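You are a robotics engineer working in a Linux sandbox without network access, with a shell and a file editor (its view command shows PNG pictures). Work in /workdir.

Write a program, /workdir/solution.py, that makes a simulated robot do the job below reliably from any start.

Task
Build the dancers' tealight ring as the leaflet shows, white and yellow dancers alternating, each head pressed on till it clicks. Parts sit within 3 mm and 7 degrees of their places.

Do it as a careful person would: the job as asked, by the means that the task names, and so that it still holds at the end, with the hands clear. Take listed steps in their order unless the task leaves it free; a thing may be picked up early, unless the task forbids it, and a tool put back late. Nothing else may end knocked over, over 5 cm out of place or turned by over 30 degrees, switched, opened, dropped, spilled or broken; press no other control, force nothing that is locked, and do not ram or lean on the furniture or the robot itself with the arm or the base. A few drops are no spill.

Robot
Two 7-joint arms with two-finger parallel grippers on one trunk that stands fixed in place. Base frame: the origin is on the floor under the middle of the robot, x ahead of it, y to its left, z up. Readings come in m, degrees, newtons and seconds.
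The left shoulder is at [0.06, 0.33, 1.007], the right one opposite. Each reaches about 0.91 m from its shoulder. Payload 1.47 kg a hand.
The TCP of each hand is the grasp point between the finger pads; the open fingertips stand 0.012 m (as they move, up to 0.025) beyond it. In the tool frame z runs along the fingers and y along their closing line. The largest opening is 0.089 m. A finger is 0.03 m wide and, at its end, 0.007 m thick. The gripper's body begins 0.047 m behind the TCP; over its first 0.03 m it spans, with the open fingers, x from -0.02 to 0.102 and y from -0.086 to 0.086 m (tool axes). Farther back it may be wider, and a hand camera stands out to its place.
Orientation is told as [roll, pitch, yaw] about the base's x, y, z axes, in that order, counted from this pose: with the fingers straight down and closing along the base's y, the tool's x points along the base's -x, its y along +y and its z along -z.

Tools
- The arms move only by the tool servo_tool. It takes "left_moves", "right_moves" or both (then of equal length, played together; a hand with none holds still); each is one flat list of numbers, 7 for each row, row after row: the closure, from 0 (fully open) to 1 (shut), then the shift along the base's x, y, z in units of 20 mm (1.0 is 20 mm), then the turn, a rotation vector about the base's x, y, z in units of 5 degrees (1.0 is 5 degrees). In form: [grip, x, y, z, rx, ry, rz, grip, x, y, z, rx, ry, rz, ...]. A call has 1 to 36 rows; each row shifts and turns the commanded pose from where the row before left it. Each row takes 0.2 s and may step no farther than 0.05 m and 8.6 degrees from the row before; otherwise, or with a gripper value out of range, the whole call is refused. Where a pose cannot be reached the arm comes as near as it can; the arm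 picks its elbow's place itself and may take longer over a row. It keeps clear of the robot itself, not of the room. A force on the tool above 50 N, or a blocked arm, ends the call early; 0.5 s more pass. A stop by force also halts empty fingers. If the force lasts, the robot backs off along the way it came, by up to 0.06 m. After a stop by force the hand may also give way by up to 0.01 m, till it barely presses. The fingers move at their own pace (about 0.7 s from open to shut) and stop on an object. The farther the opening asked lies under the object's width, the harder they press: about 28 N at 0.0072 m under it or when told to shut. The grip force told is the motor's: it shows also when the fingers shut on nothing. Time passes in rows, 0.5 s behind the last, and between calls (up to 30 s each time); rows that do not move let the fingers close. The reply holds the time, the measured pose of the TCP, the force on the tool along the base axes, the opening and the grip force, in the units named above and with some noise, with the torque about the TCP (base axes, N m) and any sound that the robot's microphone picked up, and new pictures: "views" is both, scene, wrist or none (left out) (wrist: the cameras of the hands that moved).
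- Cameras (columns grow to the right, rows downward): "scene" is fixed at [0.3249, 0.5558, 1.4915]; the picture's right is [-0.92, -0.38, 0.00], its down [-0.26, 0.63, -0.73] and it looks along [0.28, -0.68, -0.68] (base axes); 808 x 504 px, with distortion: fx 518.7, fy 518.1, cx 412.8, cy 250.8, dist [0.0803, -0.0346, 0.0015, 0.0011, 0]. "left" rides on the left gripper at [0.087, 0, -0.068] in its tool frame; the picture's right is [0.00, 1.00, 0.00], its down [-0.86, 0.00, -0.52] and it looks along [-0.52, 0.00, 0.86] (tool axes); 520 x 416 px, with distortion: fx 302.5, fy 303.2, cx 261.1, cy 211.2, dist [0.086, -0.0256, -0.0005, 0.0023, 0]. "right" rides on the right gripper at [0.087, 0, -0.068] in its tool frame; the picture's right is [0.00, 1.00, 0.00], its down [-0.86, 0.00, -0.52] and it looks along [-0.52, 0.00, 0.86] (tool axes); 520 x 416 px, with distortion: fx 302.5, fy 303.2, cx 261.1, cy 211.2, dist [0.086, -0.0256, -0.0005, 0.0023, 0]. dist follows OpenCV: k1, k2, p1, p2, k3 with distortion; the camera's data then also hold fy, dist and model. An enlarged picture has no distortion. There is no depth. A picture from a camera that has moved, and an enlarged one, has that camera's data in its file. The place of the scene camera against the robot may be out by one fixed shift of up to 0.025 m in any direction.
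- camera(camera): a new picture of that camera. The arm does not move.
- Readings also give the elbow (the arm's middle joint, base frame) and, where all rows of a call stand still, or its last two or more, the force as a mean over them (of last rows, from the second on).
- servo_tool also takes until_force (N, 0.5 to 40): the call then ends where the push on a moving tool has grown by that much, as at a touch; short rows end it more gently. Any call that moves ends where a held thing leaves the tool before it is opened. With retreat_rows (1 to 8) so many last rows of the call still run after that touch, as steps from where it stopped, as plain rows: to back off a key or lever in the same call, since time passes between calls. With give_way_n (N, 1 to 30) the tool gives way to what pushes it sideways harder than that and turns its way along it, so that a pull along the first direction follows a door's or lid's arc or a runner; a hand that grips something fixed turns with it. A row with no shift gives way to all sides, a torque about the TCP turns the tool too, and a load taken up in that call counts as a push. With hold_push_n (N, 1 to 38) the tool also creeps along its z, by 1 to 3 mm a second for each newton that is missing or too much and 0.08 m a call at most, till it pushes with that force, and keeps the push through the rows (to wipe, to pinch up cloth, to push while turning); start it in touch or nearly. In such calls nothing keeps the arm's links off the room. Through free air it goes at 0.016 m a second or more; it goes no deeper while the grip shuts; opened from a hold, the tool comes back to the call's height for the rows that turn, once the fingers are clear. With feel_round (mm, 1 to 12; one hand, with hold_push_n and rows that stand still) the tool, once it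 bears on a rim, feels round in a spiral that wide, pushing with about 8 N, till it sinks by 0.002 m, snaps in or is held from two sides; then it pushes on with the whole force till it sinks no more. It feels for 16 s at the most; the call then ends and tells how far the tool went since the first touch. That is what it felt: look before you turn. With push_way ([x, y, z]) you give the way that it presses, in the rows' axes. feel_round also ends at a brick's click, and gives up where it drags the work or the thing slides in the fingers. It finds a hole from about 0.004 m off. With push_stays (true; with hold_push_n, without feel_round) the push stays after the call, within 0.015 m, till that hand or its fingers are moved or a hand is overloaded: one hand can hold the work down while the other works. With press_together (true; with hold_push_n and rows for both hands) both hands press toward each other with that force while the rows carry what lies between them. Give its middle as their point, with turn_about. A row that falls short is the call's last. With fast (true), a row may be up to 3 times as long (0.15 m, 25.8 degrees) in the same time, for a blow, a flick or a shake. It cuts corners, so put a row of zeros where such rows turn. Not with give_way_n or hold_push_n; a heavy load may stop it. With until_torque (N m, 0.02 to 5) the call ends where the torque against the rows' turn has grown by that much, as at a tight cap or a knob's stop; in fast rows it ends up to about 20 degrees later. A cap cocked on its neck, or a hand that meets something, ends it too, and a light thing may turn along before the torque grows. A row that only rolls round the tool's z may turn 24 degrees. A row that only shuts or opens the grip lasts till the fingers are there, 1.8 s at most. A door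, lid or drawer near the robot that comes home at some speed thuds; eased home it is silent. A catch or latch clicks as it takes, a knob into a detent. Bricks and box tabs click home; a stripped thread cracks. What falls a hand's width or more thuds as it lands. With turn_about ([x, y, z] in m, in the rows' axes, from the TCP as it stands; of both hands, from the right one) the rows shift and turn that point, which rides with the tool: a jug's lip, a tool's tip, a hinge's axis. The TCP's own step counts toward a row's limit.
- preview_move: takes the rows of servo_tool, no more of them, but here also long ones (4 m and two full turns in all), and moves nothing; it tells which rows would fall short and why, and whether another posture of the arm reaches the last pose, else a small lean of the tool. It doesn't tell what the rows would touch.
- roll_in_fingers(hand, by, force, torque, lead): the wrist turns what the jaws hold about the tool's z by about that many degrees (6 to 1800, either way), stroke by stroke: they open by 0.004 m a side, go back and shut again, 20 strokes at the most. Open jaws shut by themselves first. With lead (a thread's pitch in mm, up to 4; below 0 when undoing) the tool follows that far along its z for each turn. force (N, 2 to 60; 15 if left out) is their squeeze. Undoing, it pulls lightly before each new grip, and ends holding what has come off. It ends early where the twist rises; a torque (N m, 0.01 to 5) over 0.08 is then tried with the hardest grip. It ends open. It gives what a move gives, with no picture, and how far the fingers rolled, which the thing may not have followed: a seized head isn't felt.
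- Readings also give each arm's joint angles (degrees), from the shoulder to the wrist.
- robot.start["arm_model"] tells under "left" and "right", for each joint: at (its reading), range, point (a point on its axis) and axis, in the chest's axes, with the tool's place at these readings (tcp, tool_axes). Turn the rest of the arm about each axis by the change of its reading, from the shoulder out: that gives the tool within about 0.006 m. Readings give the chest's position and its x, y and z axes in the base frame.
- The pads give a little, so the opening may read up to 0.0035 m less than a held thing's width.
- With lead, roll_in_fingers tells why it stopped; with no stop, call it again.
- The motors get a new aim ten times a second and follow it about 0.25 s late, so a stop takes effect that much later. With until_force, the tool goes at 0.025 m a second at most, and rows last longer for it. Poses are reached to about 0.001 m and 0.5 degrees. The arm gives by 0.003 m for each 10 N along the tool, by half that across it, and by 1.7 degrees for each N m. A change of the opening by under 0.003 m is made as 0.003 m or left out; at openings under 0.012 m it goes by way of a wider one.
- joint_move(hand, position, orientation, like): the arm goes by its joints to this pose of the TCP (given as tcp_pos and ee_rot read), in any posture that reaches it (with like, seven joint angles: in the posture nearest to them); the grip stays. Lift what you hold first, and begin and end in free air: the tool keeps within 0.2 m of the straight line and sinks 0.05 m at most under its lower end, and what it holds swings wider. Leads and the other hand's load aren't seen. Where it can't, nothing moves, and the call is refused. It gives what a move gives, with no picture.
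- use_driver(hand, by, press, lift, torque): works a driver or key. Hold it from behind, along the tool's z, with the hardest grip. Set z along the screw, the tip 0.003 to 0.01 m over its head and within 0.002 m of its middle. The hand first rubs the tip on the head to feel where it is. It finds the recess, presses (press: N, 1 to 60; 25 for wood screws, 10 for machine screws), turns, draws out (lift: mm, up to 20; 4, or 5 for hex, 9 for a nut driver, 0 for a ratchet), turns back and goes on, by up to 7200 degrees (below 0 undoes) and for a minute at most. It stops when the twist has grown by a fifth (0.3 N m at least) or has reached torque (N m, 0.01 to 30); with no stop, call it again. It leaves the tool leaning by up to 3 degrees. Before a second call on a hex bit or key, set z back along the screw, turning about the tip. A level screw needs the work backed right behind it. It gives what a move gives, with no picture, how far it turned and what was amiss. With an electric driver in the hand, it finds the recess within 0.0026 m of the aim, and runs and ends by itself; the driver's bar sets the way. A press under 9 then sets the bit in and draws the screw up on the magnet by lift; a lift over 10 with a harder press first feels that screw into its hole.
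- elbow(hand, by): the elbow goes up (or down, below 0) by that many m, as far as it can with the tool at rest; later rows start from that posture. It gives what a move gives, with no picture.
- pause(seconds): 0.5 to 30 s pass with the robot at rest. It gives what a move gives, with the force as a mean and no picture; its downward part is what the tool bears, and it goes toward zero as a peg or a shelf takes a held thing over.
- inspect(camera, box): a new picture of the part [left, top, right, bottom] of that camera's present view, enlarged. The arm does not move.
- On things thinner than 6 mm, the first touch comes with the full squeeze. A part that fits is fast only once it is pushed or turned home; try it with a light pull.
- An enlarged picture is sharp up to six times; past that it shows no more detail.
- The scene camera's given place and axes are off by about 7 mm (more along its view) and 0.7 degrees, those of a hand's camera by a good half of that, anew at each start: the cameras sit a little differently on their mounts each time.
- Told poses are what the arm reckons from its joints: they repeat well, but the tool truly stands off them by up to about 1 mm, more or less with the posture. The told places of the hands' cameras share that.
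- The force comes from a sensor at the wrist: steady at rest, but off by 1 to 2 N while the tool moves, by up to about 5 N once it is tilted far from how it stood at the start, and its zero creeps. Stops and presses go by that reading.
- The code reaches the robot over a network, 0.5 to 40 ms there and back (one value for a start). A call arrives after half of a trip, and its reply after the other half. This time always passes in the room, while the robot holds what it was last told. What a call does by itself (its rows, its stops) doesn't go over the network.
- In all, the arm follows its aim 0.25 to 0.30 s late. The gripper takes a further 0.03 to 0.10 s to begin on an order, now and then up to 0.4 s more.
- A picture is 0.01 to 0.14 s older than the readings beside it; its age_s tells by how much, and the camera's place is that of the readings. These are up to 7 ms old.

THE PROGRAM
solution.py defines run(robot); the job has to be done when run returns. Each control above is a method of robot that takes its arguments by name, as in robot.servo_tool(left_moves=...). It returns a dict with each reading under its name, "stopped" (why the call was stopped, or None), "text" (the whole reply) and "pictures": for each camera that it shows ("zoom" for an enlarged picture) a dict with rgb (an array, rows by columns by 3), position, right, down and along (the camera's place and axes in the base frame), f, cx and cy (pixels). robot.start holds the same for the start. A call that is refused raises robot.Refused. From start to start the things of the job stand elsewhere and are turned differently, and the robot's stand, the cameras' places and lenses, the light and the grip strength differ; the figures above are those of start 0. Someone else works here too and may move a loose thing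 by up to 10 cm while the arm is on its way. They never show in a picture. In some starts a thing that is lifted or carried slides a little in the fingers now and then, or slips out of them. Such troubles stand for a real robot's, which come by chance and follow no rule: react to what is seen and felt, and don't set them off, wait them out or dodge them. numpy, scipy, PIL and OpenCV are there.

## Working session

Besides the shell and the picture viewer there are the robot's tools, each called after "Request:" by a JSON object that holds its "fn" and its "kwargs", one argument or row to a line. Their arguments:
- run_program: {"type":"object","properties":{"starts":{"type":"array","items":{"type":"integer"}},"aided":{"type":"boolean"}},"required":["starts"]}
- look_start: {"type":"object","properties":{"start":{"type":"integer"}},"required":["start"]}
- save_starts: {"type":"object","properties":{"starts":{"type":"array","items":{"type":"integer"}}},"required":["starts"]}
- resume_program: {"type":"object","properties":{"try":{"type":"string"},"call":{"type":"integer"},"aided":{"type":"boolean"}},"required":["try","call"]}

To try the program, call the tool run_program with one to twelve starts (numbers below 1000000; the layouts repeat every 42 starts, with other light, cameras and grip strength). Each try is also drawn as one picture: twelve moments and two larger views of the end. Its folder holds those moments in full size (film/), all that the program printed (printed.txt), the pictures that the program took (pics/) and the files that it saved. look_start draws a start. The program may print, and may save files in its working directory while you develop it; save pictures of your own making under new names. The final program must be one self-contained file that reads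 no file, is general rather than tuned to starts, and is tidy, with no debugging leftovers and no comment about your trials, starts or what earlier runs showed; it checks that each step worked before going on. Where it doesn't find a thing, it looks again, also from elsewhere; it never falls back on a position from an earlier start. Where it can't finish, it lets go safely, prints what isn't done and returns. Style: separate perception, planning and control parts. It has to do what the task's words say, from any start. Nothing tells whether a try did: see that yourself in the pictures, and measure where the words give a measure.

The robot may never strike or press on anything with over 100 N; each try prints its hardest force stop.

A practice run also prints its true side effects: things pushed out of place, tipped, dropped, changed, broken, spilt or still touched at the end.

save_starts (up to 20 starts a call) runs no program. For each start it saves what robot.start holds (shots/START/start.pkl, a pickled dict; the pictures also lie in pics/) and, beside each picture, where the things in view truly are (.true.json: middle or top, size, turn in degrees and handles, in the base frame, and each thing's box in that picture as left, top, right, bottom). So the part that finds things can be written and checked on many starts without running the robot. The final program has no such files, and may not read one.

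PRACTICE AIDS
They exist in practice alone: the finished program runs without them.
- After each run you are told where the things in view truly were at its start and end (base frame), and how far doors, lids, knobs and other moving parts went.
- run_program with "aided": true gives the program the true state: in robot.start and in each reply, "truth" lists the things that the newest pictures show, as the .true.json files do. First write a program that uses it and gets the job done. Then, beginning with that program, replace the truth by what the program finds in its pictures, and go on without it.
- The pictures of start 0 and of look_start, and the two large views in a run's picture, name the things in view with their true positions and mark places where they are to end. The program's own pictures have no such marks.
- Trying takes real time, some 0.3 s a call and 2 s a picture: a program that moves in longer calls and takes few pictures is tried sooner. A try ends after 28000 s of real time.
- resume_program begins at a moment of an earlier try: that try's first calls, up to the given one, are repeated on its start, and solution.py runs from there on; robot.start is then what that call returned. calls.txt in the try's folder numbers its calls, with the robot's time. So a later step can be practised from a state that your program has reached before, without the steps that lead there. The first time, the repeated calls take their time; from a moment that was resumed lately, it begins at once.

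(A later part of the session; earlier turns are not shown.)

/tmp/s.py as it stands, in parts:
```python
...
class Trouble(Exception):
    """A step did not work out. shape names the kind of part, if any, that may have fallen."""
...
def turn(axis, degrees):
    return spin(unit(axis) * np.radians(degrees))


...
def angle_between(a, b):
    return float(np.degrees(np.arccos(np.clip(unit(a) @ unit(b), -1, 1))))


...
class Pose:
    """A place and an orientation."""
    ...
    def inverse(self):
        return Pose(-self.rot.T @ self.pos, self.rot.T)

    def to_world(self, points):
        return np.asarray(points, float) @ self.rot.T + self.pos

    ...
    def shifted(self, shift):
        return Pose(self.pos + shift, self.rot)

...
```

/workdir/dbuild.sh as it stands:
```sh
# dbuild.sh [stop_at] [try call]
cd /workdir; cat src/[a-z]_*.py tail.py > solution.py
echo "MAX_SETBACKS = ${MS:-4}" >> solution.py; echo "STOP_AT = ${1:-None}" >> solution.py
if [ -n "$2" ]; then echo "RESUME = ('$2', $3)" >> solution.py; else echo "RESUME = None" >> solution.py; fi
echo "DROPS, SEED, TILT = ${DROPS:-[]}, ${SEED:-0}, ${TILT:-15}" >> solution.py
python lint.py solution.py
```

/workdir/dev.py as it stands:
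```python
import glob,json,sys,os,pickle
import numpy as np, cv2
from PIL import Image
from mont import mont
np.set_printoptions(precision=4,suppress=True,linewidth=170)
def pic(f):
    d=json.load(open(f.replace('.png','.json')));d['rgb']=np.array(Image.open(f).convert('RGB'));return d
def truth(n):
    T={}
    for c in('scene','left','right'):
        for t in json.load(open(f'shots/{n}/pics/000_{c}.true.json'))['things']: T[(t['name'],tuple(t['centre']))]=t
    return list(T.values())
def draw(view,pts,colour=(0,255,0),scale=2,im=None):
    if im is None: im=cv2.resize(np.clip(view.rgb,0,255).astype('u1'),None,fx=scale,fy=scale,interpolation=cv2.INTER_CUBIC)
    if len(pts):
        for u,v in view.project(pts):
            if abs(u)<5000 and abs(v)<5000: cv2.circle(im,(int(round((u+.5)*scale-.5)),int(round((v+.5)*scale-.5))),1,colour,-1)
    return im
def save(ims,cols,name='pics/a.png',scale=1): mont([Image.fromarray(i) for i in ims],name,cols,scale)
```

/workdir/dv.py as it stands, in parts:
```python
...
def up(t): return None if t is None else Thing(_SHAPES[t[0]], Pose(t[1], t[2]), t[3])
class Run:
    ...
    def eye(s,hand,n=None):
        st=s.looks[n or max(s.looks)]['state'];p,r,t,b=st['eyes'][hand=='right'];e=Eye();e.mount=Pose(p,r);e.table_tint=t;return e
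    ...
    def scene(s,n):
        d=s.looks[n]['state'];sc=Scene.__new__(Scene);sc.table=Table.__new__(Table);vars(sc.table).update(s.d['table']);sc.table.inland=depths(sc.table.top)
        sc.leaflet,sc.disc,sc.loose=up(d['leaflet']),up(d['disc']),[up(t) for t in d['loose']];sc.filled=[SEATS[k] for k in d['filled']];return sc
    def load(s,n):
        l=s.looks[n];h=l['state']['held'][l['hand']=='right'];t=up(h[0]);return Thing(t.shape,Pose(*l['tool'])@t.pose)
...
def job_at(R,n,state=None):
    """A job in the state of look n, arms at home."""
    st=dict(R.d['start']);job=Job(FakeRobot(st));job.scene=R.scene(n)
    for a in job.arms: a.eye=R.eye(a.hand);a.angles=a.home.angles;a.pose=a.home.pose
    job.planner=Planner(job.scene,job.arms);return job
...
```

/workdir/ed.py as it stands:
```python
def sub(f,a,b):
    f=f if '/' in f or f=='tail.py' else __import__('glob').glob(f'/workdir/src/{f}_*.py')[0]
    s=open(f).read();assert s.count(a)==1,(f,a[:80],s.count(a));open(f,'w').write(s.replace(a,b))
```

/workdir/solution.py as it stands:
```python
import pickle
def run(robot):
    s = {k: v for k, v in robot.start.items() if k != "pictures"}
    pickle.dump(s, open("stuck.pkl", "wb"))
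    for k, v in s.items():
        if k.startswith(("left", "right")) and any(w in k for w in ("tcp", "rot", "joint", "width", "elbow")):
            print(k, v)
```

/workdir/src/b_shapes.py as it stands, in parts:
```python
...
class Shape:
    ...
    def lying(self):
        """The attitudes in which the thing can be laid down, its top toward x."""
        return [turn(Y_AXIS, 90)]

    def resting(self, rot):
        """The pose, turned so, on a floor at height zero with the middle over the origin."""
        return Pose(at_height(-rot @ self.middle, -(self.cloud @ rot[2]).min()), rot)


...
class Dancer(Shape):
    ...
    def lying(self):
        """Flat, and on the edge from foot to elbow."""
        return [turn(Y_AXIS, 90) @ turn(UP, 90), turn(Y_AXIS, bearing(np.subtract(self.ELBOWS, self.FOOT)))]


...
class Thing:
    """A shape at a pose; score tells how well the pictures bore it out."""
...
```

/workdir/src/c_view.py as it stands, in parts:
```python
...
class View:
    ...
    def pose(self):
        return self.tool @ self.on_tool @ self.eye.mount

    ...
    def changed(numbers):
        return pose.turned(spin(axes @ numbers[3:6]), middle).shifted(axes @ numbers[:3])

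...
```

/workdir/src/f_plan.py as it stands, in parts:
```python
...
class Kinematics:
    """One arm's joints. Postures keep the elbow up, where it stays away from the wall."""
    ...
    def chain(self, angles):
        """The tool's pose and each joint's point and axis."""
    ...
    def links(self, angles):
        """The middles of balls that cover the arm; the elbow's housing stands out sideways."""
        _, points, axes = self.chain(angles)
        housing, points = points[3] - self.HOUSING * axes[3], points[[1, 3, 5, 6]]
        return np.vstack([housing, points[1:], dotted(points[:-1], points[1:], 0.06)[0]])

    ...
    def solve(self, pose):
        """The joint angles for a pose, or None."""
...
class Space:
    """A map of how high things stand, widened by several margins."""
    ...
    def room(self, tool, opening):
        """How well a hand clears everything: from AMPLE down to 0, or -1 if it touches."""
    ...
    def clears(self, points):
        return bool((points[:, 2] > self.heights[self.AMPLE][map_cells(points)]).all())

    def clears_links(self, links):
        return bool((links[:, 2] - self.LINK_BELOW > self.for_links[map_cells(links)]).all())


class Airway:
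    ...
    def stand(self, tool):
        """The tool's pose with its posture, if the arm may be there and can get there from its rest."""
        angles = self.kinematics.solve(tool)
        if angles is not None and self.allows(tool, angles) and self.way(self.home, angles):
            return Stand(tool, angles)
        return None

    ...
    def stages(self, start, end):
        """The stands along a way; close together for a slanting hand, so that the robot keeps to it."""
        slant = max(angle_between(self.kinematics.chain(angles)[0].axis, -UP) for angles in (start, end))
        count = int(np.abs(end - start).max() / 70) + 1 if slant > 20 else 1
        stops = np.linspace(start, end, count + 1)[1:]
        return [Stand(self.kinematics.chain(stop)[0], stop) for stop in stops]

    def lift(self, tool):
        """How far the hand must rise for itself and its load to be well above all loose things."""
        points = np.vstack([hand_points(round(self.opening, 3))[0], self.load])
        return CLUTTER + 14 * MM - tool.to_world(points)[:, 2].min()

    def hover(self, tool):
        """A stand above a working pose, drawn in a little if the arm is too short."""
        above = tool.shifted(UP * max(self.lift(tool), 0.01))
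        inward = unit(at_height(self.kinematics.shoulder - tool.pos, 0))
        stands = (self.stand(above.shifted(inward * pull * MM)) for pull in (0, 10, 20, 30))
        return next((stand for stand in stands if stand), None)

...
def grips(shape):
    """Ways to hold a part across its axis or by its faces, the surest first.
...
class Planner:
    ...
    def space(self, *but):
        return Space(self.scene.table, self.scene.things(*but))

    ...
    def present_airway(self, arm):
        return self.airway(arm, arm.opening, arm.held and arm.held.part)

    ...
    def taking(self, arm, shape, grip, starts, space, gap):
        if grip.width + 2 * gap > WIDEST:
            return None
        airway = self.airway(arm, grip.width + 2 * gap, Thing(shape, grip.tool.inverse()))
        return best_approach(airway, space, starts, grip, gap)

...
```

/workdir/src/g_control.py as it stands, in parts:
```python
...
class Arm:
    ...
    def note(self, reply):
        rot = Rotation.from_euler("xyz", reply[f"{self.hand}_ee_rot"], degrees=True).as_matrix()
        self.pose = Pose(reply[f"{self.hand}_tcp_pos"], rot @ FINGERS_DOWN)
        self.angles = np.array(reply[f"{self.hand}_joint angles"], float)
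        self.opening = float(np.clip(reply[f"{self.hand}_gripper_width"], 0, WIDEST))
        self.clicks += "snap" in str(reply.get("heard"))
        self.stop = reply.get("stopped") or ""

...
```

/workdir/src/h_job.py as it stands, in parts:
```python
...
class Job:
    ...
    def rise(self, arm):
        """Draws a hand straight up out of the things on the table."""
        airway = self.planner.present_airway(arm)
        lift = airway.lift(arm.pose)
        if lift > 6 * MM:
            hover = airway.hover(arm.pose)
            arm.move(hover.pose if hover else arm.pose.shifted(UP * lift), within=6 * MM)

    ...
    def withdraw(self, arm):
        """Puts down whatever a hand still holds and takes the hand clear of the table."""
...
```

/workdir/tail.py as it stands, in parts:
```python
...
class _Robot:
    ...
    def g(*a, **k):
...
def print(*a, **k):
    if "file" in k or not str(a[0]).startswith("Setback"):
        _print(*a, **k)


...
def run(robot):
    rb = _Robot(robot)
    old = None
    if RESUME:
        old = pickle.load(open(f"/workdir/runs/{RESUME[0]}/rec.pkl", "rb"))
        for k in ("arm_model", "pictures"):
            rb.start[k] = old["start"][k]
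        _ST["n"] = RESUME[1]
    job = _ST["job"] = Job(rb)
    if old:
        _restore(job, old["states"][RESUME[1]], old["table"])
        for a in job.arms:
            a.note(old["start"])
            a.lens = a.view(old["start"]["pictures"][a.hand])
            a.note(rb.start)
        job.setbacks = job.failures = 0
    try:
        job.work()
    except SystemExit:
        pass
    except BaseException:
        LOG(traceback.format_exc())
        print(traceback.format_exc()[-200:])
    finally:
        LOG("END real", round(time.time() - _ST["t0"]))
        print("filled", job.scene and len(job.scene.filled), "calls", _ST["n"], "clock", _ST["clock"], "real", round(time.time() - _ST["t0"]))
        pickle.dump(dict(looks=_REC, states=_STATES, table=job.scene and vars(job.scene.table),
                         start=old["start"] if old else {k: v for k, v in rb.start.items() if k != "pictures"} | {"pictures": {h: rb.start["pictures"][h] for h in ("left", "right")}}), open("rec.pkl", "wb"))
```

```bash
cd /workdir && cat > t_32.py <<'E'
from dv import *
np.set_printoptions(precision=3,suppress=True,linewidth=200)
R=Run('042_start32');n=max(R.looks)
s=pickle.load(open('runs/043_start32/stuck.pkl','rb'))
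job=job_at(R,n);arm=job.arms[0];arm.note(s)
head=Thing(HEAD,Pose((.391,-.209,.871-.0095)))
arm.held=Held(Thing(HEAD,arm.pose.inverse()@head.pose),arm.opening)
aw=job.planner.present_airway(arm)
print('table',job.scene.table.low,job.scene.table.high,'home',arm.home.angles)
def why(angles):
    tool=aw.kinematics.chain(angles)[0];links=aw.kinematics.links(angles)
    gaps=np.linalg.norm(np.vstack([links,tool.pos])[:,None]-aw.other_links,axis=2)
    return tool.pos,'room',aw.space.room(tool,aw.opening),'links',aw.space.clears_links(links),'load',aw.space.clears(tool.to_world(aw.load)),'gap %.3f'%gaps.min(),np.unravel_index(gaps.argmin(),gaps.shape)
print(why(arm.angles)); print(why(arm.kinematics.solve(arm.pose)),arm.kinematics.solve(arm.pose))
for a in np.linspace(arm.angles,arm.home.angles,14): print(why(a))
for level in (1,0): print(level,aw.way(arm.angles,arm.home.angles,level), aw.way(arm.kinematics.solve(arm.pose),arm.home.angles,level))
print(aw.lift(arm.pose), aw.stand(arm.pose))
print(aw.other_links)
E
python t_32.py
```

```text
table [ 0.346 -0.494  0.   ] [1.004 0.708 0.   ] home [-38.973 -38.266   0.    123.238  -0.004  95.035 -38.977]
(array([ 0.39 , -0.208,  0.889]), 'room', 2, 'links', True, 'load', True, 'gap 0.173', (np.int64(3), np.int64(15)))
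(array([ 0.39 , -0.208,  0.889]), 'room', 2, 'links', True, 'load', True, 'gap 0.173', (np.int64(3), np.int64(15))) [58.619 35.67   0.    80.001 -0.447 64.44   0.704]
(array([ 0.39 , -0.208,  0.889]), 'room', 2, 'links', True, 'load', True, 'gap 0.173', (np.int64(3), np.int64(15)))
(array([ 0.446, -0.146,  0.923]), 'room', 2, 'links', True, 'load', True, 'gap 0.190', (np.int64(3), np.int64(15)))
(array([ 0.49 , -0.077,  0.955]), 'room', 2, 'links', True, 'load', True, 'gap 0.248', (np.int64(3), np.int64(15)))
(array([ 0.52 , -0.003,  0.985]), 'room', 2, 'links', True, 'load', True, 'gap 0.322', (np.int64(3), np.int64(15)))
(array([0.538, 0.072, 1.013]), 'room', 2, 'links', True, 'load', True, 'gap 0.397', (np.int64(3), np.int64(16)))
(array([0.542, 0.146, 1.037]), 'room', 2, 'links', True, 'load', True, 'gap 0.469', (np.int64(3), np.int64(16)))
(array([0.534, 0.217, 1.059]), 'room', 2, 'links', True, 'load', True, 'gap 0.540', (np.int64(3), np.int64(16)))
(array([0.515, 0.283, 1.078]), 'room', 2, 'links', True, 'load', True, 'gap 0.598', (np.int64(0), np.int64(8)))
(array([0.487, 0.342, 1.094]), 'room', 2, 'links', True, 'load', True, 'gap 0.601', (np.int64(0), np.int64(1)))
(array([0.451, 0.393, 1.107]), 'room', 2, 'links', True, 'load', True, 'gap 0.598', (np.int64(0), np.int64(1)))
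(array([0.409, 0.434, 1.117]), 'room', 2, 'links', True, 'load', True, 'gap 0.589', (np.int64(0), np.int64(1)))
(array([0.363, 0.466, 1.125]), 'room', 2, 'links', True, 'load', True, 'gap 0.574', (np.int64(0), np.int64(1)))
(array([0.317, 0.488, 1.129]), 'room', 2, 'links', True, 'load', True, 'gap 0.555', (np.int64(0), np.int64(7)))
(array([0.27, 0.5 , 1.13]), 'room', 2, 'links', True, 'load', True, 'gap 0.532', (np.int64(0), np.int64(7)))
1 None None
0 None None
-0.000500000000000056 None
[[ 0.061 -0.388  1.305]
 [ 0.06  -0.33   1.305]
 [ 0.404 -0.326  1.377]
 [ 0.48  -0.325  1.28 ]
 [ 0.06  -0.33   1.044]
 [ 0.06  -0.33   1.119]
 [ 0.06  -0.33   1.193]
 [ 0.06  -0.33   1.267]
 [ 0.095 -0.33   1.312]
 [ 0.163 -0.329  1.326]
 [ 0.232 -0.328  1.341]
 [ 0.301 -0.327  1.355]
 [ 0.37  -0.326  1.37 ]
 [ 0.423 -0.326  1.353]
 [ 0.461 -0.325  1.304]
 [ 0.48  -0.325  1.13 ]
 [ 0.567 -0.325  1.198]]
```

```bash
cd /workdir && python - <<'E'
from ed import sub
sub('f', '''    def route(self, goal):
        """Stands that lead to the goal, by way of the arm's rest if there is no nearer way."""
        for level, stops in itertools.product((1, 0), ([], [self.home])):
            ends = [self.now, *stops, goal.angles]
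            ways = [self.way(start, end, level) for start, end in zip(ends, ends[1:])]
            if all(ways):
                return [stand for way in ways for a, b in zip(way, way[1:]) for stand in self.stages(a, b)]
        raise Trouble("there is no free way for the arm")
''', '''    def route_from(self, start, goal):
        """Stands that lead to the goal, by way of the arm's rest if there is no nearer way; or None."""
        for level, stops in itertools.product((1, 0), ([], [self.home])):
            ends = [start, *stops, goal.angles]
            ways = [self.way(a, b, level) for a, b in zip(ends, ends[1:])]
            if all(ways):
                return [stand for way in ways for a, b in zip(way, way[1:]) for stand in self.stages(a, b)]
        return None

    def route(self, goal):
        """Stands that lead to the goal; an arm that has come too near to something draws in first."""
        stands = self.route_from(self.now, goal)
        if stands:
            return stands
        refuge = self.hover(self.kinematics.chain(self.now)[0], pulls=range(0, 200, 15))
        stands = refuge and self.route_from(refuge.angles, goal)
        if stands:
            return [refuge, *stands]
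        raise Trouble("there is no free way for the arm")
''')
sub('f', '''    def hover(self, tool):
        """A stand above a working pose, drawn in a little if the arm is too short."""''',
'''    def hover(self, tool, pulls=(0, 10, 20, 30)):
        """A stand above a working pose, drawn in by the first of these many mm that will do."""''')
sub('f', 'for pull in (0, 10, 20, 30))', 'for pull in pulls)')
sub('h', '''        """After a setback: hands out of the way, then a new look at whatever may have changed."""
        scene, before = self.scene, self.scene.disc
        for arm in self.arms:
            self.rise(arm)
''', '''        """After a setback: hands out of the way, then a new look at whatever may have changed.

        A part stays in the hand meanwhile, unless nothing has worked for long.
        """
        scene, before = self.scene, self.scene.disc
        for arm in self.arms:
            if arm.held and self.failures >= self.FAILURES_IN_A_ROW / 2:
                self.withdraw(arm)
            self.rise(arm)
''')
E
cat >> t_32.py <<'E'
r=aw.route(arm.home); print([(s.pose.pos,s.angles) for s in r])
E
python t_32.py | tail -2
cat > t_fuzz.py <<'E'
from dv import *
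import sys
np.set_printoptions(precision=3,suppress=True,linewidth=200)
rng=np.random.default_rng(1)
tot=dict(n=0,direct=0,refuge=0,stuck=0)
for name in sys.argv[1:]:
    R=Run(name);n=sorted(R.looks)[len(R.looks)//3]
    job=job_at(R,n);pl=job.planner;tb=job.scene.table
    t0=time.time()
    while time.time()-t0<25:
        arm=job.arms[rng.integers(2)]
        shape=[HEAD,HEAD,WHITE,TUBE,HOLDER][rng.integers(5)];gs=grips(shape);g=gs[int(rng.random()**2*len(gs))]
        p=np.array([rng.uniform(tb.low[0],.9),rng.uniform(tb.low[1],.5),TABLE])
        rot=turn(UP,rng.uniform(0,360))@(np.eye(3) if rng.random()<.6 else shape.lying()[0])
        pose=shape.resting(rot).shifted(p)
        for a in job.arms: a.angles=a.home.angles;a.pose=a.home.pose;a.held=None
        ap_=pl.taking(arm,shape,g,[(pose,0)],Space(tb,[job.scene.leaflet]),0.005)
        if not ap_: continue
        tool=ap_.tool.shifted(rng.normal(size=3)*[.003,.003,.001]).shifted(UP*.015)
        ang=arm.kinematics.solve(tool)
        if ang is None: continue
        arm.pose,arm.angles,arm.opening=tool,ang,g.width
        arm.held=Held(Thing(shape,g.tool.inverse().shifted(UP*rng.uniform(0,.008))),g.width)
        aw=pl.present_airway(arm);h=aw.hover(tool)
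        if h and rng.random()<.5: continue
        tool=h.pose if h else tool.shifted(UP*aw.lift(tool))
        ang=arm.kinematics.solve(tool)
        if ang is None:
            sp=Kinematics.SPARE_REACH;Kinematics.SPARE_REACH=0;Kinematics.SPARE_ANGLE=0;ang=arm.kinematics.solve(tool);Kinematics.SPARE_REACH=sp;Kinematics.SPARE_ANGLE=8
            if ang is None: print('short',arm.hand,tool.pos);continue
        arm.pose,arm.angles=tool,ang
        aw=pl.present_airway(arm);tot['n']+=1
        if aw.route_from(ang,arm.home): tot['direct']+=1;continue
        try:
            r=aw.route(arm.home);tot['refuge']+=1;print('refuge',arm.hand,shape.name,tool.pos,r[0].pose.pos-tool.pos)
        except Trouble:
            tot['stuck']+=1;print('STUCK',arm.hand,shape.name,tool.pos,ang,angle_between(tool.axis,-UP))
print(tot)
E
python t_fuzz.py 042_start32 039_start173 039_start174 039_start177 039_start180 039_start182 039_start184
```

```text
 [ 0.567 -0.325  1.198]]
[(array([ 0.367, -0.17 ,  0.899]), array([58.623, 25.801,  0.   , 93.856, -0.501, 60.402,  0.731])), (array([0.27, 0.5 , 1.13]), array([-38.973, -38.266,   0.   , 123.238,  -0.004,  95.035, -38.977]))]
refuge left head [ 0.505 -0.172  0.893] [-0.03   0.034  0.01 ]
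{'n': 469, 'direct': 468, 'refuge': 1, 'stuck': 0}
```

```bash
cd /workdir && cat > t_32b.py <<'E'
from dv import *
import copy
R=Run('042_start32');d=R.d
n=max(k for k,v in d['states'].items() if len(v['filled'])==12 and not v['unpressed'] and not any(v['held']))
st=copy.deepcopy(d['states'][n]);print(n,st['filled'],st['clicked'],[(t[0],t[1].round(3)) for t in st['loose']],st['closure'],st['job'])
disc=up(st['disc']);print([(disc.pose@SEATS[k].pose).pos.round(3) for k in st['filled'][9:]])
s=pickle.load(open('runs/043_start32/stuck.pkl','rb'))
job=job_at(R,max(R.looks));arm=job.arms[0];arm.note(s)
head=arm.pose.inverse()@Pose((.3903,-.2082,.871-.0095))
st['held']=[(('head',head.pos,head.rot,.9),arm.opening),None];st['closure']=[1.0,1.0]
st['loose']=[('head',np.array([.397,-.002,.74]),np.eye(3),.9),('head',np.array([.547,-.117,.748]),np.eye(3),.9)]
st['job']['unsure']=True
pickle.dump(dict(d,states={404:st},looks=[]),open('runs/041_start32/rec.pkl','wb'))
E
python t_32b.py && MS=14 bash dbuild.sh None 041_start32 404
```

```text
388 [0, 1, 2, 3, 4, 5, 6, 7, 8, 9, 10, 11] [9, 11, 10] [('head', array([ 0.545, -0.117,  0.748])), ('head', array([ 0.395, -0.002,  0.739])), ('head', array([ 0.414, -0.113,  0.754])), ('head', array([0.619, 0.284, 0.74 ])), ('head', array([0.568, 0.425, 0.743]))] [1.0, 1.0] {'surveys': 1, 'setbacks': 0, 'failures': 0, 'acquainted': True, 'unsure': False, 'has_room': True}
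[array([0.642, 0.099, 0.824]), array([0.553, 0.157, 0.824]), array([0.548, 0.051, 0.824])]
```

Request:
{"fn": "resume_program", "kwargs": {
  "try": "041_start32",
  "call": 404
}}

```text
start 32: the program ran to its end; ended at 667 s after 122 calls; force stops 0; side effects: none; picture: runs/044_start32/film.png
truly, at the start (base frame, m): slotted disc middle [0.581, 0.102, 0.749], turned -93.0 degrees; dancer middle [0.465, 0.424, 0.791], turned -94.0 degrees; dancer middle [0.535, 0.42, 0.791], turned -94.0 degrees; dancer middle [0.605, 0.415, 0.791], turned -94.0 degrees; dancer middle [0.599, 0.325, 0.791], turned -94.0 degrees; dancer middle [0.529, 0.33, 0.791], turned -94.0 degrees; dancer middle [0.459, 0.335, 0.791], turned -94.0 degrees; brass holder middle [0.612, -0.065, 0.76], turned -100.0 degrees; battery tealight middle [0.65, -0.227, 0.77], turned 18.0 degrees; clear tube shade middle [0.489, -0.218, 0.783], turned -67.0 degrees; bead head middle [0.559, -0.281, 0.749], turned -140.0 degrees; bead head middle [0.397, -0.002, 0.749], turned 25.0 degrees; bead head middle [0.415, -0.112, 0.749], turned -143.0 degrees; bead head middle [0.382, 0.109, 0.749], turned -103.0 degrees; bead head middle [0.547, -0.117, 0.757], turned -100.0 degrees; bead head middle [0.39, -0.208, 0.749], turned -67.0 degrees
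truly, at the end (base frame, m): slotted disc middle [0.581, 0.102, 0.749], turned -93.0 degrees; dancer middle [0.643, 0.099, 0.791], turned 87.0 degrees; dancer middle [0.615, 0.153, 0.791], turned 147.0 degrees; dancer middle [0.548, 0.051, 0.791], turned 147.0 degrees; dancer middle [0.61, 0.048, 0.791], turned -153.0 degrees; dancer middle [0.554, 0.156, 0.791], turned -153.0 degrees; dancer middle [0.521, 0.105, 0.791], turned 87.0 degrees; brass holder middle [0.582, 0.102, 0.76], turned -87.0 degrees; battery tealight middle [0.582, 0.102, 0.775], turned 50.0 degrees; clear tube shade middle [0.581, 0.103, 0.795], turned -105.0 degrees; bead head middle [0.643, 0.099, 0.834], turned -122.0 degrees; bead head middle [0.521, 0.105, 0.834], turned 39.0 degrees; bead head middle [0.548, 0.051, 0.834], turned -119.0 degrees; bead head middle [0.554, 0.156, 0.834], turned -108.0 degrees; bead head middle [0.61, 0.048, 0.834], turned -115.0 degrees; bead head middle [0.615, 0.153, 0.834], turned -38.0 degrees
The ring is built.
filled 15 calls 526 clock 666.8 real 205
```

```bash
cd /workdir && sed -i 's/job.setbacks = job.failures = 0/job.setbacks, job.failures = 0, 8/' solution.py && grep -n "job.setbacks" solution.py
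```

```text
2866:        job.setbacks, job.failures = 0, 8
```

Request:
{"fn": "resume_program", "kwargs": {
  "try": "041_start32",
  "call": 404
}}

```text
start 32: the program ran to its end; ended at 695 s after 140 calls; force stops 0; side effects: none; picture: runs/045_start32/film.png
truly, at the start (base frame, m): slotted disc middle [0.581, 0.102, 0.749], turned -93.0 degrees; dancer middle [0.465, 0.424, 0.791], turned -94.0 degrees; dancer middle [0.535, 0.42, 0.791], turned -94.0 degrees; dancer middle [0.605, 0.415, 0.791], turned -94.0 degrees; dancer middle [0.599, 0.325, 0.791], turned -94.0 degrees; dancer middle [0.529, 0.33, 0.791], turned -94.0 degrees; dancer middle [0.459, 0.335, 0.791], turned -94.0 degrees; brass holder middle [0.612, -0.065, 0.76], turned -100.0 degrees; battery tealight middle [0.65, -0.227, 0.77], turned 18.0 degrees; clear tube shade middle [0.489, -0.218, 0.783], turned -67.0 degrees; bead head middle [0.559, -0.281, 0.749], turned -140.0 degrees; bead head middle [0.397, -0.002, 0.749], turned 25.0 degrees; bead head middle [0.415, -0.112, 0.749], turned -143.0 degrees; bead head middle [0.382, 0.109, 0.749], turned -103.0 degrees; bead head middle [0.547, -0.117, 0.757], turned -100.0 degrees; bead head middle [0.39, -0.208, 0.749], turned -67.0 degrees
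truly, at the end (base frame, m): slotted disc middle [0.581, 0.102, 0.749], turned -93.0 degrees; dancer middle [0.642, 0.099, 0.791], turned 87.0 degrees; dancer middle [0.615, 0.153, 0.791], turned 147.0 degrees; dancer middle [0.548, 0.051, 0.791], turned 147.0 degrees; dancer middle [0.609, 0.048, 0.791], turned -153.0 degrees; dancer middle [0.554, 0.156, 0.791], turned -153.0 degrees; dancer middle [0.521, 0.106, 0.791], turned 87.0 degrees; brass holder middle [0.582, 0.102, 0.76], turned -87.0 degrees; battery tealight middle [0.582, 0.102, 0.775], turned 50.0 degrees; clear tube shade middle [0.581, 0.103, 0.795], turned -105.0 degrees; bead head middle [0.642, 0.099, 0.834], turned -122.0 degrees; bead head middle [0.615, 0.153, 0.834], turned 129.0 degrees; bead head middle [0.548, 0.051, 0.834], turned -119.0 degrees; bead head middle [0.554, 0.156, 0.834], turned -108.0 degrees; bead head middle [0.521, 0.106, 0.834], turned -93.0 degrees; bead head middle [0.609, 0.048, 0.834], turned -86.0 degrees
The ring is built.
filled 15 calls 544 clock 695.4 real 206
```

```bash
cd /workdir && rm -rf src_bak_045 && cp -r src src_bak_045 && MS=14 bash dbuild.sh
```

```text
(no output)
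```

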